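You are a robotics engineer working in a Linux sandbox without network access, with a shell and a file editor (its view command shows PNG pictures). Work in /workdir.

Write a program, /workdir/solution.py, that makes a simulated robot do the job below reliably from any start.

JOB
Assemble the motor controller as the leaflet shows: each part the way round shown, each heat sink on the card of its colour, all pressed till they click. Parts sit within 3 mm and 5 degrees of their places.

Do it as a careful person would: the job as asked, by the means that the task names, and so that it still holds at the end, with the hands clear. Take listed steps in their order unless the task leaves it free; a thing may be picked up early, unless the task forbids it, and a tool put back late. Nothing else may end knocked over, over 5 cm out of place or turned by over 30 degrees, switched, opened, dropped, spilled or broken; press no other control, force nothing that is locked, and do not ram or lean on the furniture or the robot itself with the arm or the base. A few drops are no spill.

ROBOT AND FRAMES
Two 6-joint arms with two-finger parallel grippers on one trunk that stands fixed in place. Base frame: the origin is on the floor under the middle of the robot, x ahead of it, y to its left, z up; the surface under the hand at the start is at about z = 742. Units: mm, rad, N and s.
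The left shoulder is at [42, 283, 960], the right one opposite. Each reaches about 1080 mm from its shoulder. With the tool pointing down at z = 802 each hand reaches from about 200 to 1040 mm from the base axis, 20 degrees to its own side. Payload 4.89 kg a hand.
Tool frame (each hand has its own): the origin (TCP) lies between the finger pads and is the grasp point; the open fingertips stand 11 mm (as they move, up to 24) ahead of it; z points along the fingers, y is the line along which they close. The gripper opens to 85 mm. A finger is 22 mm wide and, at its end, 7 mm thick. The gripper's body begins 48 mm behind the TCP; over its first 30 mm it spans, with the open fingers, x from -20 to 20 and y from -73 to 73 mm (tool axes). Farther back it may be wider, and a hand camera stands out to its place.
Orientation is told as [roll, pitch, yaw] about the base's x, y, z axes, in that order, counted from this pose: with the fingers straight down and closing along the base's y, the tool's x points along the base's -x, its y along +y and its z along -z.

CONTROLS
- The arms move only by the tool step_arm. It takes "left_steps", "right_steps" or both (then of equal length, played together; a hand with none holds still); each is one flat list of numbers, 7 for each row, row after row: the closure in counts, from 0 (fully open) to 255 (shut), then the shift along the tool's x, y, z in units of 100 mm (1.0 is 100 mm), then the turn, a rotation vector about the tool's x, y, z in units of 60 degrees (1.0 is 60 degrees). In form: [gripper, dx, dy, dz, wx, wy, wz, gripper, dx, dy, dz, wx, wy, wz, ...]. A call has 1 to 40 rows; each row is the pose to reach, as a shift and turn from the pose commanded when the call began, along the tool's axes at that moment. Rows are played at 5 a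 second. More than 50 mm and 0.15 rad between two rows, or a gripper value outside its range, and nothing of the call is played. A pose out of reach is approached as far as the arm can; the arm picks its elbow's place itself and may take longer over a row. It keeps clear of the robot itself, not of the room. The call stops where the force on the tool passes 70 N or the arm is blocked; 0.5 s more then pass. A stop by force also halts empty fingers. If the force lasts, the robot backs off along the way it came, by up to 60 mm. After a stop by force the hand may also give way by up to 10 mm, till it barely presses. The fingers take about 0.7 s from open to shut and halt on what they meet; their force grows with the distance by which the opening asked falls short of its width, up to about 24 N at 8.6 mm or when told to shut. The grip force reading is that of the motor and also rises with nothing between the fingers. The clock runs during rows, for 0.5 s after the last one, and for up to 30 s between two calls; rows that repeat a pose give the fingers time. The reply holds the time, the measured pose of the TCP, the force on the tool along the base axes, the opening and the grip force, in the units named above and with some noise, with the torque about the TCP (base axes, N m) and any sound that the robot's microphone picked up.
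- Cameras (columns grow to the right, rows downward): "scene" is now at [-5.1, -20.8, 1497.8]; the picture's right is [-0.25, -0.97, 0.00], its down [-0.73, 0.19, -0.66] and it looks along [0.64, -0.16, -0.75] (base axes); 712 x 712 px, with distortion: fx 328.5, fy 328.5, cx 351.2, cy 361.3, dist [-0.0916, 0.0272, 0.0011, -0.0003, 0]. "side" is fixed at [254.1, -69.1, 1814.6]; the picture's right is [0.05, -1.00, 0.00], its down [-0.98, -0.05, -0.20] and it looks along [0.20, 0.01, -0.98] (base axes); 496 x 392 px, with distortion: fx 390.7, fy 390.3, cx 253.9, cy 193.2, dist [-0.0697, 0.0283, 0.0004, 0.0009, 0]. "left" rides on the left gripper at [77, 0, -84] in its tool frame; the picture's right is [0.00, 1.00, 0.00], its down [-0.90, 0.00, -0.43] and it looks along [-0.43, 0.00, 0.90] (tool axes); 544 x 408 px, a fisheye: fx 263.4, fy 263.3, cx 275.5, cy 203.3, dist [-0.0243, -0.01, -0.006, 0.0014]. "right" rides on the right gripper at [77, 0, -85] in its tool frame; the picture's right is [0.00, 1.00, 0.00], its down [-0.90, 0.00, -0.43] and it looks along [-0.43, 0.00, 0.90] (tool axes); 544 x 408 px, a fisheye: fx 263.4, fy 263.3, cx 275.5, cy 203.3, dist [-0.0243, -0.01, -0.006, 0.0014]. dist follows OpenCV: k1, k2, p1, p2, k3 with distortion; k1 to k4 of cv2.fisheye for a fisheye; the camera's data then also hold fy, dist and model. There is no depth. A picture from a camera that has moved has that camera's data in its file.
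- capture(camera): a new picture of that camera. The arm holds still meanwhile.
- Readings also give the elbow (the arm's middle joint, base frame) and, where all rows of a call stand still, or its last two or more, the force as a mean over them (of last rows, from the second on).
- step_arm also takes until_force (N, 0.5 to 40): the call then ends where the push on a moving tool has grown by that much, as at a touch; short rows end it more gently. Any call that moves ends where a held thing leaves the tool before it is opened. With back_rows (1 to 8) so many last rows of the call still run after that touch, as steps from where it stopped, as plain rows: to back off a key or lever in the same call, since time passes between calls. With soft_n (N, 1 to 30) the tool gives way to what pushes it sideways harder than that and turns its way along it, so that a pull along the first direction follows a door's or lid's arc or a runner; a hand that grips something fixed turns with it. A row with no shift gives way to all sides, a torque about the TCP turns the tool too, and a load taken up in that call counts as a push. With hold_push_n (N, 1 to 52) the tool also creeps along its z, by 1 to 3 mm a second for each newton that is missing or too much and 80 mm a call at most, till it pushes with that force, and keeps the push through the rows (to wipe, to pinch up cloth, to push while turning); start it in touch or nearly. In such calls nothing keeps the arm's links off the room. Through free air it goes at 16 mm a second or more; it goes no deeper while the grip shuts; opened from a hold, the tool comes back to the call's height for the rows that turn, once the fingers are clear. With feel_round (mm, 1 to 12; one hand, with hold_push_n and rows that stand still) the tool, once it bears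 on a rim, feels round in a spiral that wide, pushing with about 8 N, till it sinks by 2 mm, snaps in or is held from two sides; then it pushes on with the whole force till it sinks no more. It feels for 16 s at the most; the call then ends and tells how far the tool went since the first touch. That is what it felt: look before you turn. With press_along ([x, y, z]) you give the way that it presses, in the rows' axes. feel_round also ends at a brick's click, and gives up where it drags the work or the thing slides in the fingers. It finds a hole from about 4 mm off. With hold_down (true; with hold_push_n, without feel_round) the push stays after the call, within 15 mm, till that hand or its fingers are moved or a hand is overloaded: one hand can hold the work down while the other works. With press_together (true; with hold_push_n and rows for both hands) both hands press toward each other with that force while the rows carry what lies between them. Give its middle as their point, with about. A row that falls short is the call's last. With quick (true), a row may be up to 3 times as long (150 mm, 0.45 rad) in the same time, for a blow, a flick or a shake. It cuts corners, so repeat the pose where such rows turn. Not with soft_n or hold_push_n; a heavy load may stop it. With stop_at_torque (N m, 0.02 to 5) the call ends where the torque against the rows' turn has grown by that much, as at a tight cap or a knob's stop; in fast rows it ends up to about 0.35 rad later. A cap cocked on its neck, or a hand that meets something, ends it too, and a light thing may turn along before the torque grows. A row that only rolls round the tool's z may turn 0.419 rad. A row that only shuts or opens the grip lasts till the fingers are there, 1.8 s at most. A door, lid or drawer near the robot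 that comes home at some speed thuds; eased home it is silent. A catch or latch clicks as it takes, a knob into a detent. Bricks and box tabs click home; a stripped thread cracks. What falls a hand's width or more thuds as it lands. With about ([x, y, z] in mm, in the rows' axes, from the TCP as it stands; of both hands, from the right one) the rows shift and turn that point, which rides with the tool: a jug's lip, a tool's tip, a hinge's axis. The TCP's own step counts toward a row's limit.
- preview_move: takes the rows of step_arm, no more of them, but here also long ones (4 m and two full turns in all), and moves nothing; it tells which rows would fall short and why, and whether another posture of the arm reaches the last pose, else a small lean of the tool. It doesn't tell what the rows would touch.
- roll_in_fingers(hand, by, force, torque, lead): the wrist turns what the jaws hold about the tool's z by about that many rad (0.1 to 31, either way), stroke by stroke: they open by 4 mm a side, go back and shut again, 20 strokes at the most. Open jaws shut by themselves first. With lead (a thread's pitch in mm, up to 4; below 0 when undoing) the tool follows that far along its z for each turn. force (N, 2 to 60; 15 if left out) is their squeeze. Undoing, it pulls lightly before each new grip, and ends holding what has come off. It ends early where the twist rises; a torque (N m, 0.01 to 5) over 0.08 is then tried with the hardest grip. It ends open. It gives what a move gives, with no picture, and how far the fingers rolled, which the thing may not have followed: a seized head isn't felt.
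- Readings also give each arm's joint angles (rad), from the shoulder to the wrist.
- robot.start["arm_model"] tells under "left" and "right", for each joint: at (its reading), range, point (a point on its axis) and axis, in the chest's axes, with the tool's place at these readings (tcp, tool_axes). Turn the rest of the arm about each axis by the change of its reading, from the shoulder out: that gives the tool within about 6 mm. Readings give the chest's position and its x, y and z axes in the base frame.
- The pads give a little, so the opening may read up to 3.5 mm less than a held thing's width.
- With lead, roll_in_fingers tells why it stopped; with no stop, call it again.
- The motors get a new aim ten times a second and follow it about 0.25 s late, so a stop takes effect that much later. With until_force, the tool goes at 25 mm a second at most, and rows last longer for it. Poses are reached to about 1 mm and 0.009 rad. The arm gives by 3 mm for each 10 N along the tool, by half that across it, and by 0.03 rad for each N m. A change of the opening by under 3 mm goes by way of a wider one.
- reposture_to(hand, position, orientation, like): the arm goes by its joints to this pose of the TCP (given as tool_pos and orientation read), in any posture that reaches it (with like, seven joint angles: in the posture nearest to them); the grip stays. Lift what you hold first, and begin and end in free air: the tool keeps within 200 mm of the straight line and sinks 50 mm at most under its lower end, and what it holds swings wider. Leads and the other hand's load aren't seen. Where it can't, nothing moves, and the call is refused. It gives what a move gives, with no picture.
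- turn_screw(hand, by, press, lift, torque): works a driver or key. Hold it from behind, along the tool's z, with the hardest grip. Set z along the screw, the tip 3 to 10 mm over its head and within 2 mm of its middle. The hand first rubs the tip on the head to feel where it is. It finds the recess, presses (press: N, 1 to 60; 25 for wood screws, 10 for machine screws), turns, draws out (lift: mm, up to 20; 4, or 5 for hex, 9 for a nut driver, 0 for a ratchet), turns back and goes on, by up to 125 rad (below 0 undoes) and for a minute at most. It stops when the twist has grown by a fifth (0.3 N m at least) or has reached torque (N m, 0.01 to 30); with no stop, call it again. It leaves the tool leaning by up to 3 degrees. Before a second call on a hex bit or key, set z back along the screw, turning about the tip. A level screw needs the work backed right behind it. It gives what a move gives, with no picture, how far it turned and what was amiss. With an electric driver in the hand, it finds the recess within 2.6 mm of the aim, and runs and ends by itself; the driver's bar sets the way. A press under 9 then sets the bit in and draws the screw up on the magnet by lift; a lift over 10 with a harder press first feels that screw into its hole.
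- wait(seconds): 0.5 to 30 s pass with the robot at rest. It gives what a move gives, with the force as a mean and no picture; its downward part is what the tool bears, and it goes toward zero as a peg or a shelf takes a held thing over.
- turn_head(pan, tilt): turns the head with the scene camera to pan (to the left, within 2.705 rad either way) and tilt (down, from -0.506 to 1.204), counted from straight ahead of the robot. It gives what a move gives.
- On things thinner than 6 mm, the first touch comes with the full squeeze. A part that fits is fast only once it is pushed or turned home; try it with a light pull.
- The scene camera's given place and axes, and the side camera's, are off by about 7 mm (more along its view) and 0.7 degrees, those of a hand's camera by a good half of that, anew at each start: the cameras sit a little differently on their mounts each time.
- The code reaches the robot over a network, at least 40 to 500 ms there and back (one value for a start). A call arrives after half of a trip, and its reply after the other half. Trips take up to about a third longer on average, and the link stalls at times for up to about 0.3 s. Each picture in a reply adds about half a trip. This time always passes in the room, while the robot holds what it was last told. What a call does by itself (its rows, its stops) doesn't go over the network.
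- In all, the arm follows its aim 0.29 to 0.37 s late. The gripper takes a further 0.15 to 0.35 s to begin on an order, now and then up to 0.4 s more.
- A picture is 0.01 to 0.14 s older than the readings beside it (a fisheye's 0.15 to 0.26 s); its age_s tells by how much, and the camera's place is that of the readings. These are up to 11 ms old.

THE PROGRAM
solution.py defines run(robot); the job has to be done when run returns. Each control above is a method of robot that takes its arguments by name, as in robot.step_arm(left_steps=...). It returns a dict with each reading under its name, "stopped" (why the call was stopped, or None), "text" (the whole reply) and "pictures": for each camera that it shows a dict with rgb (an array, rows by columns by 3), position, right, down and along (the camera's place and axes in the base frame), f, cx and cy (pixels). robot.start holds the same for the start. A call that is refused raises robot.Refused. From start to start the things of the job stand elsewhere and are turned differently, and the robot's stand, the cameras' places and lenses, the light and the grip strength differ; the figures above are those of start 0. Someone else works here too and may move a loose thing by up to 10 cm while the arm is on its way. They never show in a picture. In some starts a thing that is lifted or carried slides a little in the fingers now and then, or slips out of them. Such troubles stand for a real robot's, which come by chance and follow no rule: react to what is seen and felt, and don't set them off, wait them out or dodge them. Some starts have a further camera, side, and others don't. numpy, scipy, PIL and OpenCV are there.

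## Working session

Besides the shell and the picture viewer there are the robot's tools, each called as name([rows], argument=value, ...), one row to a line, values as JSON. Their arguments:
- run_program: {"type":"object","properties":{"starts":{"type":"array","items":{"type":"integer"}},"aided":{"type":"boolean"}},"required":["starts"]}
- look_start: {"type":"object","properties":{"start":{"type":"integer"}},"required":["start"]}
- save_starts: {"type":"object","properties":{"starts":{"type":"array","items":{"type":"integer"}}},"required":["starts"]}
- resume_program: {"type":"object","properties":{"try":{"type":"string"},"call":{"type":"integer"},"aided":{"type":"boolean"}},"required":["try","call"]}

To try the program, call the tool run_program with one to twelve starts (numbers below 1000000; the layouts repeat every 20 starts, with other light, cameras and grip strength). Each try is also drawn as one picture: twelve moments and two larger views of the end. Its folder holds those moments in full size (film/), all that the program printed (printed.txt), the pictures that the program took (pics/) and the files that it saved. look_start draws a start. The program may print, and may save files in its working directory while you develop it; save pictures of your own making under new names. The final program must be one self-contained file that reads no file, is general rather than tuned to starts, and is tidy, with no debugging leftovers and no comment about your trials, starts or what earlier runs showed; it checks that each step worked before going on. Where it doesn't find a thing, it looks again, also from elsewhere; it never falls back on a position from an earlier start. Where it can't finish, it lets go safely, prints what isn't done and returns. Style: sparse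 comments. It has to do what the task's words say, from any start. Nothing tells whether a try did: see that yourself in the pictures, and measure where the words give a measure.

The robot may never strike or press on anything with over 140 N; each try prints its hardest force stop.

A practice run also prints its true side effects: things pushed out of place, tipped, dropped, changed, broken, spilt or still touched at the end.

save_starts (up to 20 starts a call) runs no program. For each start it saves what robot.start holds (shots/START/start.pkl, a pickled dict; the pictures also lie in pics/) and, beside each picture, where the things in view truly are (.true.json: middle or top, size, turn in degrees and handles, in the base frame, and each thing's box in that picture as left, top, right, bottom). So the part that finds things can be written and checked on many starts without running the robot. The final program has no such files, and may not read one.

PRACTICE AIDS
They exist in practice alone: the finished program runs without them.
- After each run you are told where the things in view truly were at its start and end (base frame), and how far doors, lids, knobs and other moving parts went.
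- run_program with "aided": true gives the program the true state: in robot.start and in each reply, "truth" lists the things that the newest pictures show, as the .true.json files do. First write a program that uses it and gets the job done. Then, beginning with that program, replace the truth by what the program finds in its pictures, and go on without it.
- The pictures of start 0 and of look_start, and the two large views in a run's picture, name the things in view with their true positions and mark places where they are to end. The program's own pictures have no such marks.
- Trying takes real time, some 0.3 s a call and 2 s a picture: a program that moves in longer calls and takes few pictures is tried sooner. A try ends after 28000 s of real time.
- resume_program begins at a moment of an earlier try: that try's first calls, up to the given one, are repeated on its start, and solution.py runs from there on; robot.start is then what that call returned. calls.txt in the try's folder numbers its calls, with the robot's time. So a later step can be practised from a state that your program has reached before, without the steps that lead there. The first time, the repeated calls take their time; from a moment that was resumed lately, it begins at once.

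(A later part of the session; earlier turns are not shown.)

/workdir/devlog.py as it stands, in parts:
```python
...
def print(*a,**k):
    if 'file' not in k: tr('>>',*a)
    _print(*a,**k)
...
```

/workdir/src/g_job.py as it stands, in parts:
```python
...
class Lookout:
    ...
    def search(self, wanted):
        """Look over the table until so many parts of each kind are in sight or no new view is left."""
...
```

```bash
cd /workdir && cat src/f_plan.py && cat src/b_models.py
```

```text
PLAY = 1.8
CLOSINGS = spin("z", 90), np.eye(4), spin("x", 90)


def raised(poses, by):
    return shift(0, 0, by) @ poses


class Grips:
    """The ways to hold a part across one of its axes: their width, tool poses in its frame and their merit.

    With a tilt the grip is a rough one, round the whole part, which turns by `square` as the pads shut on it.
    """

    def __init__(self, kind, axis, tilt=None):
        self.rough, fine = tilt is not None, kind.rests[0][2, 2] < 0.9
        low, high = (kind.shape.low, kind.shape.high) if self.rough else (kind.hold_low, kind.hold_high)
        centred, askew = shift(*(low + high) / 2) @ CLOSINGS[axis], spin("xz", tilt or (0, 0))
        half = np.abs((high - low) / 2 @ centred[:3, :3])
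        self.width = 2 * half @ np.abs(askew[:3, 1]) + 2 * self.rough
        self.square = centred @ inv(askew) @ inv(centred)
        tip = fingertip(self.width)
        across = (-0.2, 0, 0.2) if kind.round else np.linspace(-1, 1, 15)
        faces = half * [[(a, side, b) for a in across for b in np.linspace(-1, 1, 9)] for side in ((-1, 1) if self.rough else (0,))]
        leans = np.arange(-180, 180, 15 if any(tilt or ()) else 5 if fine else 7.5)
        turns = [spin("z", flip) @ spin("y", lean) @ frame(TOOL_DOWN) for flip in (0, 180) for lean in leans]
        offsets = (0,) if kind.round else range(-12, 13, 3) if self.rough else range(-10, 11) if fine else range(-6, 7, 3)
        poses = np.array(turns)[:, None] @ np.array([shift(x, 0, depth - tip) for x in offsets for depth in range(-3, 13)])
        cover, merit = np.zeros((2, *poses.shape[:2]))
        for i, some in enumerate(poses):
            local = (faces[:, None] @ askew[:3, :3] - some[:, None, :3, 3]) @ some[:, :3, :3]
            beyond = np.stack([np.abs(local[..., 0]) - 6, local[..., 2] - tip + 5])
            inside = 5 - np.linalg.norm(beyond.clip(0), axis=0) - beyond.max(0).clip(None, 0)
            touch, local = np.clip(inside / 1.5 if fine else (inside - 1.2) / 3.3, 0, 1).min(0), local.mean(0)
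            cover[i] = touch.mean(1)
            merit[i] = -np.abs(touch @ faces[0, :, 0]) / (touch.sum(1) + 1e-6) / 12
            merit[i] -= 0.01 * np.abs(local[..., 0].mean(1)) + 0.005 * (tip - local[..., 2].mean(1))
        merit += np.sqrt(cover / cover.max())
        keep = merit > (0.2 if fine else 0.1 if self.rough else 0.4)
        self.poses = centred @ askew @ poses[keep]
        self.merit = merit[keep] - 0.6 * (self.width > 44.5) - angle(askew) / 60 - 0.4 * (axis not in kind.axes)


grips_on = functools.lru_cache(40)(Grips)


class Plan:
    """One arm takes a part with the tool at pick and brings the part to goal: its seat if direct, else the table."""

    def __init__(self, score, arm, grips, pick, goal, direct):
        self.score, self.arm, self.grips, self.pick, self.goal, self.direct = score, arm, grips, pick, goal, direct
        self.width = grips.width

    @property
    def looks(self):
        """Tool poses near the pick from which the camera sees the part."""
        return raised(self.pick, 25) @ shift(0, 0, -50), raised(self.pick, 50) @ shift(0, 0, -10)


class Rake(Plan):
    """One arm sets its fingertips down behind a part, with the tool at pick, and draws them to goal."""

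    def __init__(self, score, arm, pick, goal, width):
        self.score, self.arm, self.pick, self.goal, self.width, self.direct = score, arm, pick, goal, width, False


class Planner:
    """Weighs the grips on one part: where it lies, in its seat, and where it could be set down between."""

    def __init__(self, bench, part, arms):
        self.bench, self.part, self.kind, self.arms = bench, part, part.kind, arms
        self.room = Room(bench, part)
        self.ways = [(arm, grips_on(self.kind, axis)) for arm in arms for axis in self.kind.axes]

    def ease(self, arm, poses, width, so_far, seated=False):
        """How easy each tool pose is; minus infinity if it will not do."""
        lean = np.degrees(np.arccos(np.clip(-poses[:, 2, 2], -1, 1)))
        score = np.full(len(poses), -np.inf)
        ok = np.flatnonzero((lean < (48 if seated else 72)) & np.isfinite(so_far))
        room = self.room.clearance(arm, raised(poses[ok], 0.5 * seated), width, PLAY)
        ok, room = ok[room >= 1], room[room >= 1]
        spare = self.room.clearance(arm, raised(poses[ok], -2), width, PLAY) >= 1
        score[ok] = 0.1 * np.minimum(room, 4) + 0.2 * spare - (1.2 if seated else 0.5) * (lean[ok] / 60) ** 2 - lean[ok] / 300
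        return score

    def taking(self, arm, grips, pose, wanted):
        """For each grip its best tool pose on a part that lies at pose, and the score of that."""
        picks = np.array([pose @ spin("z", turn) @ grips.poses for turn in (self.kind.turns if self.kind.round else (0,))])
        scores = np.array([self.ease(arm, poses, grips.width, wanted) for poses in picks])
        scores -= self.bother(arm, picks)
        best = scores.argmax(0), np.arange(len(grips.poses))
        return picks[best], scores[best] + grips.merit

    def bother(self, arm, picks):
        """What it costs to bring an arm to tool poses; most of all where a like pose has failed."""
        cost = 0.15 * arm.parked + 0.25 * (arm is not self.arms[0]) + 0.2 * (not arm.calibrated)
        cost -= 0.03 * picks[..., :3, 0] @ arm.aim[:3, 0]
        for failed in self.bench.failed_picks:
            alike = (picks[..., :3, :3] * failed[:3, :3]).sum((-2, -1)) > 2.85
            cost += 0.6 * (alike & (np.linalg.norm(picks[..., :3, 3] - failed[:3, 3], axis=-1) < 15))
        return cost

    def direct(self, pose, seats, seatings):
        plans = []
        for (arm, grips), seating in zip(self.ways, seatings):
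            picks, scores = self.taking(arm, grips, pose, seating.max(0))
            scores = scores + seating + 0.02 * np.array([((seat @ grips.poses) * picks)[:, :3, 0].sum(1) for seat in seats])
            seat, i = np.unravel_index(scores.argmax(), scores.shape)
            goal = seats[seat] @ grips.poses[i] @ inv(picks[i]) @ pose
            plans.append(Plan(scores[seat, i], arm, grips, picks[i], goal, True))
        return max(plans, key=lambda plan: plan.score)

    def clear_spots(self, count):
        """Open places on the table within reach of both arms."""
        cells = self.bench.cells[::5, ::5] + (self.bench.table + 2) * UP
        inland = 2 * cv2.distanceTransform(np.uint8(self.bench.bare), cv2.DIST_L2, 3)[::5, ::5]
        worth = np.minimum(self.room.gap(cells), 80) - 0.1 * np.linalg.norm(cells[..., :2] - (500, -50), axis=2)
        worth[inland < self.kind.shape.radius + 20] = -np.inf
        for _ in range(count):
            spot = cells.reshape(-1, 3)[worth.argmax()]
            worth[np.linalg.norm(cells - spot, axis=2) < 90] = -np.inf
            yield shift(spot[0], spot[1], self.bench.table)

    def by_table(self, ways, goals):
        """The best way to set the part down at one of the goals, each with its worth; or None."""
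        takings = [(arm, grips, *self.taking(arm, grips, self.part.pose, grips.merit)) for arm, grips in ways]
        takings = sorted(takings, key=lambda taking: -taking[3].max())[:4]
        best, enough = None, -np.inf
        for worth, goal in sorted(goals, key=lambda pair: -pair[0]):
            for arm, grips, picks, scores in takings if worth > enough else ():
                there = goal @ grips.square @ inv(self.part.pose) @ picks
                scores = scores + self.ease(arm, raised(there, 3 * grips.rough), grips.width, scores) + worth
                if scores.max() > (best.score if best else -np.inf):
                    best, enough = Plan(scores.max(), arm, grips, picks[scores.argmax()], goal, False), worth - 0.3
        return best

    def rough_ways(self, tilts):
        axes = (1, 2) if self.kind.round else (0, 1, 2)
        level = [axis for axis in axes if abs(self.part.pose[2, axis]) < 0.85 or self.kind.round and axis == 1]
        return [(arm, grips_on(self.kind, axis, tilt)) for arm in self.arms for axis in level for tilt in tilts]

    def rakes(self):
        """The ways to draw the part over the table toward an open place."""
        part, table = self.part, self.bench.table
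        corners = apply(part.pose, self.kind.shape.corners)
        toward = unit((next(self.clear_spots(1))[:3, 3] - part.middle) * (1, 1, 0))
        width = float(np.clip(self.kind.shape.radius - 9, 3, 12))
        points = gripper_points(width, 0)[0]
        for yaw in range(0, 360, 10) if corners[:, 2].min() < table + 4 else ():
            for pitch, sign in itertools.product(range(-40, 41, 10), (-1, 1)):
                way, hand = sign * spin("z", yaw)[:3, 0], tool((0, 0, 0), yaw, pitch)
                fingers = apply(hand, points)
                height = fingers[:, 2] - fingers[:, 2].min() + 1
                front = (fingers[height < corners[:, 2].max() - table + 1] @ way).max()
                place = part.middle + way * (((corners - part.middle) @ way).min() - 4 - front)
                pick = shift(place[0], place[1], table + 1 - fingers[:, 2].min()) @ hand
                steps = np.arange(0, 61, 10)[:, None] * way
                swept = corners[None] + steps[2:, None] + 2 * UP
                if way @ toward < 0 or self.room.gap(swept).min() < 2:
                    continue
                poses = np.array([shift(*step) @ pick for step in steps])
                for arm in self.arms:
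                    room = self.room.clearance(arm, poses, width).min()
                    if room >= 2:
                        score = 1.1 + 0.4 * way @ toward + 0.05 * min(room, 8) - (pitch / 60) ** 2 - self.bother(arm, pick)
                        yield Rake(score, arm, pick, poses[-1], width)

    def clear_away(self):
        """A rough grip from any side that brings the part to an open place, or else a rake; or None."""
        ways = self.rough_ways(list(itertools.product((0, -18, 18), repeat=2)))
        rests = [rest @ spin("z", turn) for rest in self.kind.rests for turn in self.kind.turns]
        rests = sorted(rests, key=lambda rest: -rest[2, :3] @ self.part.pose[2, :3])[:3]
        grip = self.by_table(ways, [(rest[2, :3] @ self.part.pose[2, :3], spot @ spin("z", yaw) @ rest)
                                    for spot in self.clear_spots(2) for yaw in range(0, 360, 45) for rest in rests])
        return max(filter(None, [grip, *self.rakes()]), key=lambda plan: plan.score, default=None)

    def choose(self, foot, reluctance):
        """The best plan to fit the part, or else to set it down so that it is easier to fit; or None."""
        seats = [self.bench.board @ shift(*foot) @ spin("z", turn) for turn in self.kind.turns]
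        seatings = [np.array([self.ease(arm, seat @ grips.poses, grips.width, grips.merit, True) for seat in seats])
                    for arm, grips in self.ways]
        plan, usual, now = self.direct(self.part.pose, seats, seatings), self.kind.rests[0], self.part.pose[2, 2]
        if plan.score >= (0.5 if usual[2, 2] < 0.9 else 1.5) - reluctance:
            return plan
        rests = [rest for rest in self.kind.rests if rest is usual or rest[2, 2] > now + 0.5]
        goals = [spot @ spin("z", yaw) @ rest for spot in self.clear_spots(3) for yaw in range(0, 360, 45) for rest in rests]
        goals = [(max(self.direct(goal, seats, seatings).score, goal[2, 2] - 4 if goal[2, 2] > now + 0.5 else -np.inf), goal)
                 for goal in goals]
        goals = [pair for pair in goals if pair[0] > plan.score + reluctance]
        better = self.by_table(self.ways, goals)
        if not better and now < 0.5 < usual[2, 2]:
            ways = self.rough_ways([(0, 0)])
            twins = [(worth, goal @ spin("z", turn)) for worth, goal in goals for turn in self.kind.turns]
            tipped = ((0.2 * worth + pose[2, 2], pose) for worth, goal in goals if goal[2, 2] > 0.99 for pose in self.kind.tipped(goal))
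            better = self.by_table(ways, twins) or self.by_table(ways, tipped)
        return better or (plan if np.isfinite(plan.score) else self.clear_away())


TABLE_Z = 742.0
BOARD_HEIGHT = 21.6
CARD_COLOURS = ("red", "purple", "blue")


def mark(size, z, paint, at):
    return box(size, (z, z + 0.1), paint, at, sharp=False)


def board_shape():
    pieces = [box((240, 150), (-1.6, 0), "board"), box((18.3, 13.3), (0, 9), "orange", (76, 58))]
    for u, paint in zip((-90, -42, 6), CARD_COLOURS):
        pieces += [box((24.3, 13.3), (0, 9), "green", (u, 58)), box((24.2, 13.8), (0, 0.1), paint, (u, 11.8)),
                   box((24.9, 8.9), (0, 8.5), "dark", (u, 28)), box((16.9, 8.9), (0, 8.5), "dark", (u, -4))]
    pieces += [box((24.3, 18.3), (0, 9), "white", (54, v)) for v in (20, -16, -52)]
    for v, paint in ((20, "red"), (-12, "yellow")):
        pieces += [box((24, 9), (0, 9), "dark", (98, v)), box((16.3, 6.8), (0, 0.1), paint, (98, v - 8.4))]
    pieces += [box((42, 3.9), (0, 8.5), "dark", (-88, -49 + s * 7.62)) for s in (-1, 1)]
    pieces += [box((13.9, 4.9), (0, 8.5), "dark", (-34, -38.5)), box((23.9, 4.9), (0, 8.5), "dark", (-34, -59.5))]
    for at in ((12, -50), (98, -48)):
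        pieces += [box((12.2, 12.2), (0, 6.9), "steel", at), box((6, 6), (6.9, 17), "steel", at, drum=True, sharp=False)]
    pieces += [box((8, 8), (0, 12), "dark", at, drum=True, sharp=False) for at in ((37, 59), (51, 59), (104, 51))]
    return Shape(pieces, 2.5)


def terminal(paint, width, poles, pitch):
    holes = [box((3, 4), (21, 21.1), "dark", ((i - (poles - 1) / 2) * pitch, 0)) for i in range(poles)]
    return [box((width, 13), (8, 21), paint, bevel=0.8), box((width - 2, 9), (0, 8), paint, bevel=0.3), *holes]


def card(paint):
    pieces = [box((34, 44), (8.5, 10.1), paint), box((32.6, 17.4), (10.1, 13), "dark", bevel=0.3),
              box((21, 5), (0, 8.5), "dark", (0, 16)), box((13, 5), (0, 8.5), "dark", (0, -16)),
              box((7.4, 7.4), (10.1, 13.5), "yellow", (8, -17), bevel=0.4), mark((3.5, 3.5), 13.5, "white", (8, -17)),
              mark((19, 5.5), 13, "print", (0, 0)), mark((30, 2), 10.1, "white", (0, -11)),
              mark((4, 6), 10.1, "white", (-11, -17))]
    for u in (-9, 9):
        pieces += [box((6, 6), (10.1, 15.9), "dark", (u, 17.8), drum=True),
                   box((4.6, 4.6), (15.9, 16), "steel", (u, 17.8), drum=True)]
    return pieces


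def heat_sink(paint):
    return [box((30, 20), (3, 5.2), paint), *(box((30, 1.3), (0, 3), paint, (0, s * 9.35)) for s in (-1, 1)),
            *(box((1.2, 20), (5.2, 16), paint, ((i - 3.5) * 4.11, 0)) for i in range(8))]


def relay():
    return [box((22, 16), (8, 28), "dark", bevel=1), *(box((1.1, 10), (0, 8), "gold", (u, 0)) for u in (-7, 7)),
            mark((16.5, 3.4), 28, "print", (0, 2.5)), mark((10, 3.4), 28, "print", (0, -2.7))]


def fuse(paint):
    return [box((18.5, 3.8), (6.4, 17.3), paint, bevel=0.4), box((19, 5), (17.3, 19), paint, bevel=0.3),
            *(box((5, 0.7), (0, 6.4), "steel", (u, 0)) for u in (-4.7, 4.7))]


def processor():
    pieces = [box((45, 18), (8.5, 10.1), "teal"), box((8.7, 7.8), (10.1, 14), "steel", (-19.1, 0), bevel=0.6),
              box((3.2, 5.2), (10.1, 11.8), "white", (14.2, 0)),
              box((8, 8), (10.1, 11), "dark", (2, 0), drum=True, sharp=False)]
    for v in (-7.62, 7.62):
        pieces += [box((38.4, 2.5), (6, 8.5), "dark", (0, v)), box((37, 0.7), (0, 6), "gold", (0, v), sharp=False)]
    return pieces


def display():
    return [box((28, 28), (8.5, 9.9), "white"), box((26.5, 19.3), (9.9, 12), "dark", (0, -2)),
            box((12, 2.2), (9.9, 10.8), "orange", (0, -12.7)),
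            box((10, 2.4), (0, 8.5), "dark", (0, 10.5)), box((20, 2.4), (0, 8.5), "dark", (0, -10.5))]


def knob():
    return [box((18, 18), (0.2, 15.8), "mirror", drum=True), box((18, 18), (15.8, 16), "steel", drum=True),
            box((18, 18), (0, 0.2), "steel", drum=True), box((6, 6), (-0.1, 0), "dark", drum=True)]


class Kind:
    """A sort of part. Its first piece is what the pads hold, unless hold gives other heights."""

    def __init__(self, name, pieces, paint, turns, axes=(0, 1), hold=None, depth=8.0):
        self.name, self.paint, self.turns, self.axes, self.depth = name, paint, turns, axes, depth
        self.shape = Shape(pieces, 1.0)
        self.hold_low, self.hold_high = self.shape.mid[0] - self.shape.half[0], self.shape.mid[0] + self.shape.half[0]
        if hold:
            self.hold_low[2], self.hold_high[2] = hold
        self.round = bool(self.shape.drum[0])
        self.block = Shape([box(self.shape.size, (0, self.shape.high[2]), paint, self.shape.centre[:2], sharp=False)])
        self.top = (self.shape.mid + self.shape.half)[(np.abs(self.shape.mid) < self.shape.half + 6)[:, :2].all(1), 2].max()
        volume = self.shape.half.prod(1)
        self.weight_centre = volume @ self.shape.mid / volume.sum()
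        self.rests, self.skin = self._rests(), self._skin()

    def _skin(self):
        """Points spread evenly over its outside, from its middle, with their normals and paints."""
        shape, skin = self.shape, []
        cell = np.sqrt((shape.size * np.roll(shape.size, 1)).sum() / 200)
        steps = [(np.arange(n) + 0.5 - n / 2) * size / n for size in shape.size for n in [int(size / cell + 1)]]
        for normal in np.vstack([np.eye(3), -np.eye(3)]):
            targets = np.stack(np.meshgrid(*(s if n == 0 else [0] for s, n in zip(steps, normal))), -1).reshape(-1, 3)
            rays = targets - 500 * normal
            far, piece, _ = shape.cast(shape.centre + 500 * normal, rays)
            skin += [(500 * normal + t * ray, normal, shape.paint[i]) for t, ray, i in zip(far, rays, piece) if i >= 0]
        points, normals, paints = zip(*skin)
        return np.float32(points), np.float32(normals), np.array(paints)

    def _rests(self):
        """The ways in which it can lie on the table, each with its middle over the origin; upright first."""
        shape, rests = self.shape, []
        for plane in sorted(ConvexHull(shape.corners).equations, key=lambda e: e[2]):
            down = plane[:3]
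            on = shape.corners[np.abs(shape.corners @ down + plane[3]) < 0.25]
            turn = frame(Rotation.align_vectors([-UP], [down])[0].as_matrix())
            foot = apply(turn, on - self.weight_centre)[:, :2].astype(np.float32)
            twins = [apply(spin("z", a), down) for a in self.turns]
            if any(r[2, :3] @ d < -0.99 for r in rests for d in twins):
                continue
            if cv2.pointPolygonTest(cv2.convexHull(foot), (0, 0), True) > 0.7:
                middle = apply(turn, shape.centre)
                rests.append(shift(-middle[0], -middle[1], -plane[3]) @ turn)
        return rests

    def tipped(self, upright):
        """Poses on one of its edges from which it drops back to stand upright."""
        for axis in "xy":
            for degrees in (-48, -38, -28, 28, 38, 48):
                pose = upright @ spin(axis, degrees)
                corners = apply(pose, self.shape.corners)
                edge = corners[corners[:, 2].argmin()]
                if (edge - apply(pose, self.weight_centre))[:2] @ unit(pose[:2, 2]) > 2:
                    yield shift(0, 0, upright[2, 3] - edge[2]) @ pose


HALF_TURNS, ALL_TURNS = (0, 180), tuple(range(0, 360, 30))
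BOARD = board_shape()
BASE = Shape([box((241, 151), (-2, -0.1), "board", sharp=False),
              box((260.4, 166.4), (-BOARD_HEIGHT, 6 - BOARD_HEIGHT), "steel", sharp=False)])
KINDS = {kind.name: kind for kind in [
    Kind("green terminal", terminal("green", 22, 4, 5), "green", HALF_TURNS),
    Kind("orange terminal", terminal("orange", 16, 2, 7), "orange", HALF_TURNS),
    *(Kind(c + " card", card(c), c, (0,)) for c in CARD_COLOURS),
    *(Kind(c + " heat sink", heat_sink(c), c, HALF_TURNS, hold=(3, 16), depth=3.0) for c in CARD_COLOURS),
    Kind("relay", relay(), "dark", (0,)),
    *(Kind(c + " fuse", fuse(c), c, HALF_TURNS, hold=(6.4, 19), depth=6.4) for c in ("red", "yellow")),
    Kind("display", display(), "dark", (0,)),
    Kind("processor", processor(), "teal", (0,), axes=(1, 0), depth=6.0),
    Kind("knob", knob(), "steel", ALL_TURNS, axes=(1,), depth=10.0),
]}

# The leaflet's steps in order: each part and where its foot ends up in the board's frame.
STEPS = [
    *(("green terminal", (u, 58, 1)) for u in (-90, -42, 6)), ("orange terminal", (76, 58, 1)),
    *((c + " card", (u, 12, 0.5)) for c, u in zip(CARD_COLOURS, (-90, -42, 6))),
    *((c + " heat sink", (u, 12, 10.5)) for c, u in zip(CARD_COLOURS, (-90, -42, 6))),
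    *(("relay", (54, v, 1)) for v in (20, -16, -52)),
    ("red fuse", (98, 20, 2.6)), ("yellow fuse", (98, -12, 2.6)),
    ("display", (-34, -49, 0.5)), ("processor", (-88, -49, 2.5)),
    ("knob", (12, -50, 7)), ("knob", (98, -48, 7)),
]


def fingertip(width):
    """How far the fingertips stand ahead of the TCP."""
    return float(np.interp(width, (0, 18.4, 32.4, 45.5, 64.9, 85.1), (24.2, 24.3, 23.3, 21.7, 17.7, 10.9)))


def gripper_shape(width):
    """What the gripper hides from its own camera, in the tool frame."""
    tip, half = fingertip(width), width / 2
    pieces = [box((50, 110), (-130, -44), "dark", sharp=False)]
    for s in (-1, 1):
        pieces += [box((23, 8.2), (tip - 38, tip + 0.3), "dark", (0, s * (half + 3.7)), sharp=False),
                   box((17, 7), (tip - 38, tip - 5), "dark", (0, s * (half + 10.5)), sharp=False),
                   box((40, 34), (-60, tip - 35), "dark", (0, s * (half + 16)), sharp=False),
                   box((34, 40), (-100, tip - 46), "dark", (0, s * (half + 36)), sharp=False)]
    return Shape(pieces)


@functools.lru_cache(16)
def gripper_points(width, play):
    """Points and radii that enclose the gripper while each finger moves out by play, in the tool frame."""
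    tip, half = fingertip(width), width / 2
    pad = [(x, s) for x, s in ((0, 0), (3, 0), (6, 0), (8.5, 0.7), (10.3, 2.5), *((11, s) for s in range(5, 40, 4)))]
    finger = [(x, half + y, tip - s, 0) for x, s in pad for y in (0.5, 4 + play / 2, 7.5 + play)]
    finger += [(x, half + play + np.interp(s, (5.5, 10, 48), (8.5, 12.5, 33)), tip - s, 0)
               for x in (0, 4, 7.5) for s in (5.5, 8, 10, 13, 17, 21, 26, 31, 37)]
    finger += [(x, y, z, 5) for z, span in ((tip - 44, half + play + 27), (-42, half + play + 36), (-58, 62), (-78, 66))
               for x in (0, 15) for y in np.linspace(span, half if z > -50 else 0, 4)]
    points = {(sx * x, sy * y, z, r) for x, y, z, r in finger for sx in (-1, 1) for sy in (-1, 1)}
    points |= {(46 * np.cos(a), 46 * np.sin(a), z, 8) for a in np.arange(18) * np.pi / 9 for z in (-87, -105, -130)}
    points |= {(80, 0, -90, 25), (55, 0, -100, 20)}
    points = np.array(sorted(points))
    return points[:, :3], points[:, 3]
```

```bash
cd /workdir && cat src/e_bench.py src/e_stray.py devlog.py; cat tv.sh sub.py mk.sh
```

```text
class Bench:
    """What is known of the table: the board, the parts and where it is bare."""

    def __init__(self, board):
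        self.board, self.loose, self.fitted, self.upset, self.failed_picks = board, [], [], set(), []
        self.corner = np.round(board[:2, 3]) - (460, 520)
        self.cells = level_grid(self.corner + 0.5, self.corner + (960, 1200), 0, 2.0)
        self.bare = np.zeros(self.cells.shape[:2], bool)
        self.searched = np.zeros_like(self.bare)

    @property
    def table(self):
        return self.board[2, 3] - BOARD_HEIGHT

    def around(self, point, radius):
        return np.linalg.norm(self.cells[..., :2] - point[:2], axis=2) < radius

    def assembly(self, near=np.zeros(3), radius=np.inf):
        """The board with what is fitted to it, as far as it lies near a point of its frame."""
        pieces = BOARD.pieces[1:] + [(np.add(p[0], foot), *p[1:]) for kind, foot in self.fitted for p in kind.shape.pieces]
        return Shape(BOARD.pieces[:1] + [p for p in pieces if np.linalg.norm(np.subtract(p[0], near)[:2]) < radius], 2.0)

    def things(self, without=None):
        return [(BOARD, self.board), (BASE, self.board), *((kind.shape, self.board @ shift(*foot)) for kind, foot in self.fitted),
                *((part.kind.shape, part.pose) for part in self.loose if part is not without)]

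    def needs(self, kind):
        return sum(name == kind.name for name, _ in STEPS) - sum(other is kind for other, _ in self.fitted)

    def on_plate(self, points, margin):
        return (np.abs(apply(inv(self.board), points)[..., :2]) < BASE.high[:2] + margin).all(-1)

    def mark_bare(self, picture):
        """Note where a picture shows the bare table; gives the cells that it shows at all."""
        picture.backdrops = [(BASE, self.board)] + [(kind.block, self.board @ shift(*foot)) for kind, foot in self.fitted]
        floor = self.cells + self.table * UP
        sight = floor - picture.eye
        seen = np.linalg.norm(sight[..., :2], axis=2) < 1.8 * -sight[..., 2]
        seen[seen] = picture.sees(floor[seen], True)
        bare = seen & (family(picture.sample(picture.project(floor))) == 0)
        self.bare |= cv2.morphologyEx(np.uint8(bare), cv2.MORPH_OPEN, np.ones((3, 3), np.uint8)) > 0
        return seen

    def take_in(self, picture, focus=None):
        """Learn from a picture which parts lie on the table; near focus, look afresh."""
        seen, floor = self.mark_bare(picture), self.cells + self.table * UP
        self.searched |= cv2.erode(np.uint8(self.shows_well(picture, floor, False)), np.ones((17, 17), np.uint8)) > 0

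        def in_focus(point):
            return focus is not None and np.linalg.norm((point - focus)[:2]) < 40

        before, self.loose, rivals, found, tried = [old for old in self.loose if self.needs(old.kind)], [], [], [], []
        for old in before:
            if in_focus(old.middle):
                rivals.append(old.followed(picture))
            elif not self.shows_well(picture, old.middle + 0.7 * (old.kind.block.corners - old.kind.shape.centre)).all():
                self.loose.append(old)
            elif (new := old.seen_again(picture, 1)).fit > 0 and (new.distance > 0.8 * old.distance or new.fit > 0.7):
                (self.loose if old.fit > 0.72 else rivals).append(old)
        for near, kinds, alone in spot_blobs(picture, floor + 10 * UP):
            if any(np.linalg.norm((old.middle - near)[:2]) < 0.8 * old.kind.shape.radius for old in self.loose):
                continue
            for kind in filter(self.needs, kinds):
                repeat = any(other is kind and np.linalg.norm(near - place) < 6 for other, place in tried)
                if not repeat and (alone or in_focus(near) or kind in self.upset):
                    tried.append((kind, near))
                    rests = kind.rests if kind in self.upset else kind.rests[:1]
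                    found += [try_rest(picture, kind, rest, near, self.table) for rest in rests]
        found = [s.sharpened(picture) if s.distance < 240 else s for s in found
                 if s.fit > (0.25 if in_focus(s.middle) else 0.5) and s.share > 0.75]
        for new in sorted(found + rivals, key=lambda s: -s.score * (0.5 + s.edges) * (1 if s.lies_as_usual else 0.93)):
            corners = apply(new.pose, new.kind.shape.corners)
            leans = self.on_plate(corners[corners[:, 2] < self.table + 5.5], -2).any()
            if new.fit > 0.5 and not leans and not any(new.overlaps(old) for old in self.loose):
                self.loose.append(new)
        for old in before:
            if old.fit > 0.65 and not any(old.overlaps(new) for new in self.loose):
                self.searched &= ~self.around(old.middle, 130) | seen

    @staticmethod
    def shows_well(picture, points, against_table=True):
        sight = points - picture.eye
        good = (np.linalg.norm(sight[..., :2], axis=-1) < 1.1 * -sight[..., 2]) & (np.linalg.norm(sight, axis=-1) < 380)
        good[good] = picture.sees(points[good], against_table)
        return good

    def take_away(self, part):
        self.loose = [other for other in self.loose if other is not part]
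        self.bare |= self.around(part.middle, part.kind.shape.radius + 4)

    def heights(self, without):
        """The height over the table of whatever may stand on each square millimetre."""
        def fill(image, points, value, rim=0):
            hull = cv2.convexHull(np.int32((points[:, 1::-1] - self.corner[::-1]) * 16))
            cv2.fillConvexPoly(image, hull, float(value), shift=4)
            if rim:
                cv2.polylines(image, [hull], True, float(value), 2 * rim, shift=4)

        free = cv2.resize(np.uint8(self.bare), None, fx=2, fy=2, interpolation=cv2.INTER_NEAREST)
        fill(free, apply(self.board, BASE.corners), 1, 12)
        for part in [part for part in self.loose if part.fit > 0.6] + [without] * bool(without):
            corners = apply(part.pose, part.kind.shape.corners)
            sight = corners - part.eye
            fill(free, np.vstack([corners, part.eye + sight * (self.table - part.eye[2]) / sight[:, 2:]]), 1, 5)
        free = cv2.morphologyEx(free, cv2.MORPH_CLOSE, np.ones((7, 7), np.uint8))
        _, labels, stats, _ = cv2.connectedComponentsWithStats(cv2.morphologyEx(free, cv2.MORPH_OPEN, np.ones((9, 9), np.uint8)))
        free = labels == 1 + stats[1:, cv2.CC_STAT_AREA].argmax()

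        # What is not known to be bare may rise away from the robot as the leaflet does; walls stand round the table.
        index = np.arange(len(free))[:, None]
        last_free = np.maximum.accumulate(np.where(free, index, -1), 0)
        next_free = np.minimum.accumulate(np.where(free, index, 2000)[::-1], 0)[::-1]
        heights = np.minimum(5 + 1.75 * (index - last_free), (next_free - last_free) ** 2 / 70).clip(30, 330)
        heights = np.float32(15 * np.ceil(heights / 15))
        heights[free | (last_free < 0)] = 0
        back, side = np.flatnonzero(free.sum(1) > 25)[-1], np.flatnonzero(free.sum(0) > 25)[0]
        heights[:, :side + 12] = np.minimum(heights[:, :side + 12], 45)
        heights[back + 12:], heights[:, :max(side - 26, 0)] = 2000, 2000

        blocks = [block for shape, pose in self.things(without) for block in apply(pose, shape.corners).reshape(-1, 8, 3)]
        known = np.zeros_like(heights)
        for block in sorted(blocks, key=lambda b: b[:, 2].max()):
            fill(known, block, np.ceil(block[:, 2].max() - self.table - 0.4))
        return np.maximum(heights, known)


class Room:
    """For any point over the table, its level distance to the nearest thing that reaches as high."""

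    def __init__(self, bench, without=None):
        heights = bench.heights(without)
        self.corner, self.table, self.levels = bench.corner, bench.table, np.unique(heights)
        self.gaps = np.stack([cv2.convertScaleAbs(cv2.distanceTransform(np.uint8(heights < level), cv2.DIST_L2, 5), alpha=2)
                              for level in self.levels])

    def gap(self, points, radii=0):
        level = np.searchsorted(self.levels[:-1], points[..., 2] - radii - self.table - 0.5)
        cell = np.clip(points[..., :2] - self.corner + 0.5, 0, np.array(self.gaps.shape[1:]) - 1).astype(int)
        return self.gaps[level, cell[..., 0], cell[..., 1]] / 2 - 0.5 - radii

    def clearance(self, arm, poses, width, play=0.0, load=np.zeros((0, 3))):
        """The room round arm, gripper and load at each tool pose; below zero if they touch or it is out of reach."""
        reach, _, links = arm.posture(poses)
        room = np.minimum(self.gap(links, arm.girth).min(1), reach)
        points, radii = gripper_points(width, play)
        points, radii = np.float32(np.vstack([points, load])), np.float32(np.append(radii, np.zeros(len(load))))
        for some in (np.s_[::16], np.s_[:]):
            for ok in np.array_split(np.flatnonzero(room > 0), 1 + len(poses) // 1000):
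                turn, place = np.float32(poses[ok, :3, :3]), np.float32(poses[ok, None, :3, 3])
                room[ok] = np.minimum(room[ok], self.gap(points[some] @ turn.mT + place, radii[some]).min(1))
        return room


def colour_cost(rgb, colour, light, glare, mean=None):
    """How unlikely each colour is for a paint, given the mean and spread of the light on it and of the glare."""
    mean = light[0] * colour + glare[0] if mean is None else mean
    spread = light[1] ** 2 * np.outer(colour, colour) + glare[1] ** 2 + 36 * np.eye(3)
    off = np.float32(rgb - mean)
    return 3 * np.log1p((off @ np.float32(np.linalg.inv(spread)) * off).sum(-1) / 3) + 0.5 * np.linalg.slogdet(spread)[1]


def paint_cost(rgb, paint, facing_up):
    colour = COLOURS[paint]
    if not facing_up:
        return colour_cost(rgb, colour, (0.45, 0.18), (5, 16))
    return colour_cost(rgb, colour, *((0.8, 0.25), (25, 40)) if np.ptp(colour) > 20 else ((1, 0.3), (12, 30)))


def surface_cost(rgb, paint, there, cost, span):
    """The same for a wide surface, whose colour is taken from the likely pixels round about."""
    weight = np.float32(there / (1 + (cost - cost.min()) ** 2 / 4) + 1e-6)
    mean, total = (cv2.blur(image, (span, span)) for image in (rgb * weight[..., None], weight))
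    return colour_cost(rgb, COLOURS[paint], (0, 0.17), (0, 12), mean / total[..., None])


class Evidence:
    """For each ray of a picture, how much better a kind's paints explain it than what is known to be there."""

    def __init__(self, picture, bench, kind, middle, radius, cell):
        self.eye, self.cell, self.kind, picture.backdrops = picture.eye, cell, kind, []
        self.grid = level_grid(middle[:2] - radius, middle[:2] + radius, middle[2], cell)
        rgb, rays = picture.sample(picture.project(self.grid)), (self.grid - self.eye).reshape(-1, 3)
        depth, look = np.full(len(rays), np.inf), np.ones(len(rays), int)
        for shape, pose in bench.things():
            back = inv(pose)
            if shape.radius + 1.5 * radius > np.linalg.norm(apply(pose, shape.centre) - middle):
                far, piece, axis = shape.cast(apply(back, self.eye), rays @ back[:3, :3].T)
                look = np.where(far < depth, 2 * shape.paint[piece] + (np.abs(pose[2, axis]) > 0.5), look)
                depth = np.minimum(depth, far)
        look = look.reshape(rgb.shape[:2])
        self.seen, known = picture.sees(self.grid), colour_cost(rgb, COLOURS[PAINT["pink"]], (0.85, 0.2), (5, 12))
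        for value in np.unique(look):
            cost, there = paint_cost(rgb, value // 2, value % 2), (look == value) & self.seen
            if value in (2 * PAINT["table"] + 1, 2 * PAINT["board"] + 1):
                cost = surface_cost(rgb, value // 2, there, cost, int(50 / cell))
                cost = np.minimum(surface_cost(rgb, value // 2, there, cost, int(50 / cell)), cost + 1.5)
            near = cv2.dilate(np.uint8(there), np.ones((3, 3), np.uint8), iterations=int(1.5 / cell + 0.5)) > 0
            known[near] = np.minimum(known, cost + 0.5 * ~there)[near]
        self.gains = np.zeros((len(PAINTS), 2, *look.shape), np.float32)
        for paint in np.unique(kind.shape.paint):
            for up in (0, 1):
                self.gains[paint, up] = np.where(self.seen, np.tanh((known - paint_cost(rgb, paint, up) - 0.7) / 2), 0)

    def cells(self, sight):
        corner = self.grid[0, 0] - self.eye
        cells = (sight[..., :2] * (corner[2] / sight[..., 2:]) - corner[:2]) / self.cell + 0.5
        return tuple(np.moveaxis(cells.clip(0, np.array(self.seen.shape) - 1).astype(int), -1, 0))

    def weigh(self, turns, middles):
        """For each way the part might lie, the evidence summed over the area that it would cover."""
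        points, normals, paints = self.kind.skin
        sight = np.float32(points @ turns.mT + (middles - self.eye)[:, None])
        normals = np.float32(normals @ turns.mT)
        area = np.maximum(-(normals * unit(middles - self.eye)[:, None]).sum(2), 0)
        gains = self.gains[(paints, (normals[..., 2] > 0.5) * 1, *self.cells(sight))]
        return np.stack([(area * gains).sum(1), area.sum(1)])

    def heat(self, points):
        """How strongly something of the kind's size and colours shows at each point."""
        paints = self.kind.skin[2]
        gain = self.gains[np.bincount(paints, minlength=len(PAINTS)) > 0.2 * len(paints)].max((0, 1)).clip(0)
        return cv2.GaussianBlur(gain, (0, 0), 0.3 * self.kind.shape.radius / self.cell)[self.cells(points - self.eye)]


class Stray:
    """A part that lies anyhow, on the board or leaning on something; fit is the share of it that the views bear out."""

    def __init__(self, views, near):
        self.kind, self.eye = views[0].kind, views[0].eye
        self.pose, self.fit = fit_anyhow(views, near)
        self.middle = apply(self.pose, self.kind.shape.centre)


def fit_anyhow(views, near):
    rng = np.random.default_rng(0)

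    def weigh(turns, middles):
        return sum(view.weigh(turns, middles) for view in views)

    def scatter(turns, middles, count, size):
        turn = Rotation.from_rotvec(rng.normal(0, 0.1 * size, (count * len(turns), 3))).as_matrix()
        return turn @ np.tile(turns, (count, 1, 1)), np.tile(middles, (count, 1)) + rng.normal(0, size, (len(turn), 3))

    turns = Rotation.random(200, rng).as_matrix()
    middles = near + rng.normal(0, 4, (len(turns), 3))
    scores = weigh(turns, middles)[0]
    for size in np.geomspace(3.5, 0.3, 24):
        new = scatter(turns, middles, 1200 // len(turns), size)
        turns, middles, scores = (np.concatenate([a, b]).reshape(-1, len(scores), *a.shape[1:])
                                  for a, b in zip((turns, middles, scores), (*new, weigh(*new)[0])))
        keep = np.argsort(-scores.max(0))[:int(0.85 * scores.shape[1]) + 1]
        best = scores.argmax(0)[keep], keep
        turns, middles, scores = turns[best], middles[best], scores[best]
    score, area = weigh(turns[:1], middles[:1])[:, 0]
    return frame(turns[0], middles[0]) @ shift(*-views[0].kind.shape.centre), score / area


import resource, pickle, time, traceback, sys
np.set_printoptions(precision=1,suppress=True,linewidth=200)
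CAP=2300; LOG=[]; TAG=['']; EV=[]; JOB=[]; OUT=open('trace.txt','w'); NOW=[0]; NC=[0]
def tr(*a): print('%4.0f #%d'%(NOW[0],NC[0]),*a,file=OUT,flush=True)
_print=print
def print(*a,**k):
    if 'file' not in k: tr('>>',*a)
    _print(*a,**k)
def short(t):
    t=str(t or '').split('hand): ')[-1].split('; the commanded')[0]
    return 'touch' if 'changed by as much' in t else t[:90]
class Spy:
    def __init__(s,r): s.r=r; s.start=r.start; s.Refused=r.Refused
    def __getattr__(s,n):
        def f(**k):
            if NOW[0]>CAP: raise RuntimeError('dev cap')
            NC[0]+=1; rep=getattr(s.r,n)(**k); NOW[0]=rep.get('time',NOW[0])
            if n=='capture':
                d=rep['pictures'][k['camera']]
                if not JOB[0].bench: return rep
                arm=JOB[0].right if k['camera']=='right' else JOB[0].left
                st=[f.name for f in traceback.extract_stack() if f.name not in('g','visit','explore','picture','f')]; tg=st[-1]
                LOG.append(dict(tag=tg,part=TAG[0],hand=k['camera'],pic={a:b for a,b in d.items() if a!='truth'},tool=arm.pose,width=arm.width,mount=arm.mount,truth=rep.get('truth'),call=NC[0],board=JOB[0].bench.board,fitted=[(kk.name,f) for kk,f in JOB[0].bench.fitted]))
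                tr('pic',len(LOG)-1,tg,k['camera'],rep.get('heard') or '',[a for a in rep if len(LOG)==1] or '')
            elif n=='step_arm':
                h='left' if 'left_steps' in k else 'right'; o=' '.join('%s=%s'%(a[:4],b) for a,b in k.items() if 'steps' not in a and a!='press_along')
                for a,v in rep.items():
                    if 'out of reach' in a: tr('  SHORT',h,np.array(rep[h+'_tool_pos']),str(v)[:150])
                if o or rep.get('stopped') or rep.get('heard'):
                    tr('  ',o,np.array(rep[h+'_tool_pos']),'F',np.array(rep[h+'_wrist_force']),'w',rep[h+'_width'],rep.get('heard') or '',short(rep.get('stopped')),[v for a,v in rep.items() if 'first touch' in a] or '')
            return rep
        return f
def wrapm(cls,name,before=None,after=None):
    f=getattr(cls,name)
    def g(*a,**k):
        if before: before(*a,**k)
        r=f(*a,**k)
        if after: after(r,*a,**k)
        return r
    setattr(cls,name,g)
def lean(T): return np.degrees(np.arccos(np.clip(-T[2,2],-1,1)))
def six(T): return np.r_[T[:3,3],np.degrees(rotvec(T))]
def _fit(job,kind,foot): TAG[0]=kind.name; tr('=====',kind.name,foot,'cpu %.0f'%time.process_time(),resource.getrusage(0).ru_maxrss>>10)
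wrapm(Job,'fit',_fit,lambda *a: dump())
wrapm(Job,'plan_for',None,lambda r,job,part,*a: tr('plan',part.middle,'fit %.2f e %.2f d %.0f up %.2f yaw %.0f'%(part.fit,part.edges,part.distance,part.pose[2,2],heading(part.pose)),r[0] and '%s %s sc %.2f w %.0f lean %.0f/%.0f tip %s'%(r[0].arm.side,'direct' if r[0].direct else 'RAKE' if isinstance(r[0],Rake) else 'table %s up %.2f'%(r[0].goal[:2,3],r[0].goal[2,2]),r[0].score,r[0].width,lean(r[0].pick),lean(r[0].goal@inv(part.pose)@r[0].pick),apply(inv(part.pose)@r[0].pick,[0,0,fingertip(r[0].width)]))))
def _cg(r,job,pic,kind,held,*a):
    LOG[-1].update(held0=held,held=r if isinstance(r,np.ndarray) else None)
    if isinstance(r,np.ndarray): tr('  grip moved',apply(r,kind.shape.centre)-apply(held,kind.shape.centre),np.degrees(rotvec(r@inv(held))),'q %.2f'%job.quality)
wrapm(Job,'check_grip',None,_cg)
wrapm(Job,'search',None,lambda r,job,names,*a: len(names)>1 and tr('loose',[(p.kind.name,*map(int,p.middle[:2]),round(float(p.fit),2)) for p in job.bench.loose]))
_cal=calibrate
def calibrate(*a):
    r=_cal(*a); tr('cal',len(a[0]),six(r[0]),six(inv(CAMERA_MOUNT)@r[1]),'q %.2f'%r[2]); return r
def _reach(r,arm,pose): tr('  reach',pose[:3,3],'err',arm.pose[:3,3]-pose[:3,3],np.degrees(rotvec(arm.pose@inv(pose))))
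wrapm(Arm,'reach',None,_reach)
wrapm(Job,'__init__',None,lambda r,job,*a: JOB.append(job))
def dump():
    b=JOB[0].bench
    pickle.dump((LOG,b and dict(board=b.board,bare=np.packbits(b.bare),loose=[(p.kind.name,p.pose,p.eye,p.fit,p.distance) for p in b.loose],fitted=[(k.name,f) for k,f in b.fitted])),open('log.pkl','wb'))
wrapm(Job,'insert',None,lambda r,job,*a: tr('  board q %.2f'%job.board_quality))
wrapm(Job,'suspects',None,lambda r,job,kind,*a: tr('suspects',kind.name,r))
wrapm(Stray,'__init__',None,lambda r,p,views,near: (tr('stray',near,p.middle,p.pose[2,:3],'fit %.2f'%p.fit),LOG[-1].update(stray=p.pose)))
wrapm(Planner,'clear_away',None,lambda r,pl: tr('clear_away',r and '%s sc %.2f w %.0f lean %.0f tilt %.0f at %s to %s up %s'%(r.arm.side,r.score,r.width,lean(r.pick),angle(r.grips.square) if hasattr(r,'grips') else -1,r.pick[:3,3],r.goal[:2,3],r.goal[2,:3])))
wrapm(Job,'pick',None,lambda r,job,part,plan,*a: tr('  picked w',plan.arm.width))
_ti=Trouble.__init__
def _tinit(s,m): print('TROUBLE',m[:100]) if 'right way round' not in m else None; _ti(s,m)
Trouble.__init__=_tinit
_run=run
def run(robot):
    try: _run(Spy(robot))
    except Exception: tr(traceback.format_exc()); _print(traceback.format_exc()[-700:])
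    finally: tr('end cpu %.0f'%time.process_time()); dump()
# tv.sh run from-pattern lines
grep -v "  reach\|unti=5.*[^h]$" runs/$1/trace.txt | grep -A${3:-30} -m1 "$2" | sed 's/  */ /g; s/it sank and bears again, or is held from two sides/sank/' | cut -c1-${4:-170}
def sub(path, *pairs):
    path='/workdir/'+path; s=open(path).read()
    for a,b in pairs:
        assert s.count(a)==1,(path,a,s.count(a))
        s=s.replace(a,b)
    open(path,'w').write(s)
cd /workdir; cat src/[a-y]_*.py devlog.py > solution.py; python -m pyflakes solution.py 2>/dev/null | head
```

```bash
cd /workdir && ls runs | tr '\n' ' ' && cat > t30.py <<'EOF'
import glob,re,collections
st=collections.Counter(); pops=[]
for f in sorted(glob.glob('runs/*/trace.txt')):
    part=None; w=None; prev=''
    n=int(f.split('/')[1][:3])
    if n<10: continue
    for l in open(f):
        if '=====' in l: part=l.split('=====')[1].split('(')[0].strip(); 
        m=re.search(r'direct sc \S+ w (\d+) lean (\d+)/(\d+)',l)
        if m: w=m.group(1); ln=m.group(3)
        if 'board q' in l: st[(re.sub('red |purple |blue |yellow ','',part),w)]+=1
        if 'pop' in l: pops.append((f.split('/')[1],part,w,ln,re.sub(' +',' ',l.strip())[:110]))
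for k in sorted(st): print(k,st[k],sum(1 for p in pops if (re.sub('red |purple |blue |yellow ','',p[1]),p[2])==k))
for p in pops: print(p)
EOF
python t30.py
```

```text
002_start0 003_start0 004_start0 005_start0 006_start0 007_start0 008_start0 009_start0 010_start1 010_start10 010_start19 010_start6 011_start1 011_start10 012_start0 012_start1 012_start10 013_start1 013_start13 013_start15 013_start19 013_start2 013_start3 013_start4 013_start5 014_start15 014_start19 014_start2 014_start3 014_start4 014_start6 014_start7 014_start8 015_start15 015_start6 016_start4 017_start19 018_start11 018_start12 018_start14 018_start15 018_start16 018_start4 018_start6 018_start9 019_start16 020_start15 020_start16 020_start17 020_start18 020_start20 020_start22 020_start30 020_start33 021_start19 022_start10 022_start17 022_start22 022_start35 022_start41 022_start43 026_start12 027_start12 028_start12 029_start12 030_start12 031_start12 032_start12 033_start12 034_start12 ('card', '34') 86 0
('card', '44') 1 0
('display', '28') 23 0
('fuse', '18') 49 0
('green terminal', '13') 7 0
('green terminal', '22') 80 2
('heat sink', '20') 2 1
('heat sink', '30') 87 11
('knob', '18') 46 1
('orange terminal', '13') 10 2
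('orange terminal', '16') 19 1
('processor', '18') 23 0
('relay', '16') 22 0
('relay', '22') 59 0
('013_start1', 'orange terminal', '13', '0', '227 #95 [ 673.9 -326.7 800.3] F [ 0.1 -0.1 -0.9] w 17.4 pop')
('013_start3', 'orange terminal', '16', '0', '543 #157 [ 623.5 -225.1 801.8] F [ 0.2 -0.4 0.2] w 19.9 pop')
('013_start5', 'green terminal', '22', '0', '338 #135 [ 672.1 -107.8 800.7] F [-0.1 -0.2 -0.3] w 26.0 pop')
('013_start5', 'blue heat sink', '30', '0', '673 #293 [ 627.3 -155.4 807.6] F [-0.3 -0.7 0. ] w 33.8 pop')
('014_start2', 'blue heat sink', '30', '0', '482 #218 [ 675.6 -156. 805.3] F [ 0.5 -0.1 0.2] w 34.2 pop')
('014_start2', 'blue heat sink', '30', '0', '1119 #425 [ 685.5 -160.2 838.2] F [ 0. -0.1 -0.3] w 35.3 pop')
('014_start4', 'blue heat sink', '30', '0', '528 #233 [ 678.2 -155.9 806.1] F [ 0.4 0.5 -0.1] w 33.5 pop')
('014_start4', 'blue heat sink', '30', '0', '802 #330 [ 677.6 -157.6 841.4] F [-0.3 0.4 0.4] w 31.0 pop')
('014_start6', 'purple heat sink', '30', '0', '422 #204 [ 578.6 -107.9 804.5] F [-0.2 0.4 -0.1] w 33.5 pop')
('014_start7', 'purple heat sink', '30', '0', '463 #220 [ 677.7 -107.7 805.4] F [ 0.4 0.7 -0.2] w 33.6 pop')
('014_start7', 'purple heat sink', '30', '0', '783 #324 [ 664.3 -115. 842.7] F [0.3 0. 0. ] w 0.0 pop the held thing left the tool')
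('018_start12', 'blue heat sink', '30', '0', '412 #194 [ 626.6 -155.7 805.3] F [-0.9 -0.4 0.1] w 34.4 pop')
('018_start12', 'knob', '18', '0', '828 #386 [ 567.4 -246.8 793.7] F [ 1.1 1.1 -0.5] w 21.1 pop')
('018_start16', 'purple heat sink', '30', '0', '1879 #530 [ 629. -157.6 805.2] F [-0.9 -0.5 -0.4] w 32.6 pop')
('018_start6', 'red heat sink', '20', '7', '473 #213 [577.1 -56.6 805.4] F [ 0.2 -0.7 -0.6] w 23.9 pop')
('020_start20', 'orange terminal', '13', '0', '222 #98 [ 622.8 -226.2 800.2] F [-0.4 0.8 -0.5] w 17.1 pop')
('020_start33', 'blue heat sink', '30', '0', '454 #221 [ 625.8 -205.1 807.4] F [ 0.3 -0.4 0. ] w 33.6 pop')
('022_start43', 'green terminal', '22', '0', '120 #46 [622.3 -59.6 799.6] F [ 0.1 -0.1 -0.8] w 26.1 pop')
```

```bash
cd /workdir && cat probe9.py; echo ------; cat probe7.py
```

```text
np.set_printoptions(precision=1,suppress=True)
def run(robot):
    S=robot.start; rd=lambda S: frame(Rotation.from_euler('xyz',S['right_orientation']).as_matrix()@TOOL_DOWN,S['right_tool_pos']); aim=[rd(S)]; H=[]; W=[33.6]
    def go(poses,w,**k):
        rows=[]
        for P,ww in zip(poses,np.broadcast_to(w,len(poses))):
            s=inv(aim[0])@P; rows+=[float(np.clip(3*(85.1-ww),0,255)),*map(float,s[:3,3]/100),*map(float,rotvec(s)/np.radians(60))]
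        r=robot.step_arm(right_steps=rows,**k); aim[0]=rd(r) if k else poses[-1]
        if r.get('heard'): H.append(r['heard'])
        return r
    def line(b,n=5):
        a=aim[0]; rv=rotvec(b@inv(a))
        return [frame(Rotation.from_rotvec(rv*t).as_matrix()@a[:3,:3],a[:3,3]+(b[:3,3]-a[:3,3])*t) for t in np.arange(1,n+1)/n]+[b]*2
    def press(y):
        G=tool((626.8,y,815.8),0); go(line(raised(G,20)),0); H.clear(); go(line(raised(G,-3)),0); go(line(raised(G,20)),0); return list(H)
    def fix(G,w):
        go(line(raised(aim[0],35)),W[0]); W[0]=w; go(line(tool((626.8,-155.7,840),0),14),0); out=press(-59.7),press(-107.7),press(-155.7)
        go(line(raised(G,35),14),w+2); H.clear(); go(line(G),w+2); return out,list(H)
    go([aim[0]]*3,33.6)
    G=tool((626.8,-155.7,805.6),90); fix(G,23.8); sg=1
    for n in (1,2,3):
        res=[]
        for i in range(24):
            H.clear(); r=go([G]*3,0); t=r['time']; sg=-sg
            r=robot.step_arm(right_steps=[3*(85.1-23.8),0,0,0,0,0,0]*n,left_steps=[v for j in range(n) for v in (0,0,0,sg*.1*(j+1),0,0,0)])
            r2=robot.step_arm(left_steps=[0,0,0,0,0,0,0])
            res.append('%.0f>%.0f(%.1f)'%(r['right_width'],r2['right_width'],r['time']-t))
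        print(n,*res)
    go([raised(G,40)]*2,23.8)
------

np.set_printoptions(precision=1,suppress=True)
def run(robot):
    S=robot.start; rd=lambda S: frame(Rotation.from_euler('xyz',S['right_orientation']).as_matrix()@TOOL_DOWN,S['right_tool_pos']); aim=[rd(S)]; H=[]; W=[33.6]
    def go(poses,w,**k):
        rows=[]
        for P,ww in zip(poses,np.broadcast_to(w,len(poses))):
            s=inv(aim[0])@P; rows+=[float(np.clip(3*(85.1-ww),0,255)),*map(float,s[:3,3]/100),*map(float,rotvec(s)/np.radians(60))]
        r=robot.step_arm(right_steps=rows,**k); aim[0]=rd(r) if k else poses[-1]
        if r.get('heard'): H.append(r['heard'])
        return r
    def line(b,n=5):
        a=aim[0]; rv=rotvec(b@inv(a))
        return [frame(Rotation.from_rotvec(rv*t).as_matrix()@a[:3,:3],a[:3,3]+(b[:3,3]-a[:3,3])*t) for t in np.arange(1,n+1)/n]+[b]*2
    def press(y):
        G=tool((626.8,y,815.8),0); go(line(raised(G,20)),0); H.clear(); go(line(raised(G,-3)),0); go(line(raised(G,20)),0); return list(H)
    def fix(G,w):
        go(line(raised(aim[0],35)),W[0]); W[0]=w; go(line(tool((626.8,-155.7,840),0),14),0); out=press(-59.7),press(-107.7),press(-155.7)
        go(line(raised(G,35),14),w+2); H.clear(); go(line(G),w+2); return out,list(H)
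    go([aim[0]]*3,33.6)
    G=tool((626.8,-155.7,805.4),0); print(fix(G,33.6))
    for name,yaw,z,w in (('narrow',90,806.4,23.8),('shallow',0,810.4,33.6),('deep nopress',0,805.4,33.6),('light',0,805.4,33.6),('ramp',0,805.4,33.6)):
        G=tool((626.8,-155.7,z),yaw); res=[fix(G,w)]
        for i in range(12):
            H.clear(); go([aim[0]]*3,26.5 if name=='light' else 0)
            if 'nopress' not in name: r=go([aim[0]]*6,26.5 if name=='light' else 0,hold_push_n=14)
            if H: res.append(('before',list(H)))
            H.clear(); r=go([aim[0]]*3,w) if name!='ramp' else go([raised(aim[0],-.1*j) for j in range(12)],np.linspace(20,w,12)); res.append(r['right_width'])
            if H: res.append((list(H),fix(G,w)))
        print(name,res)
```

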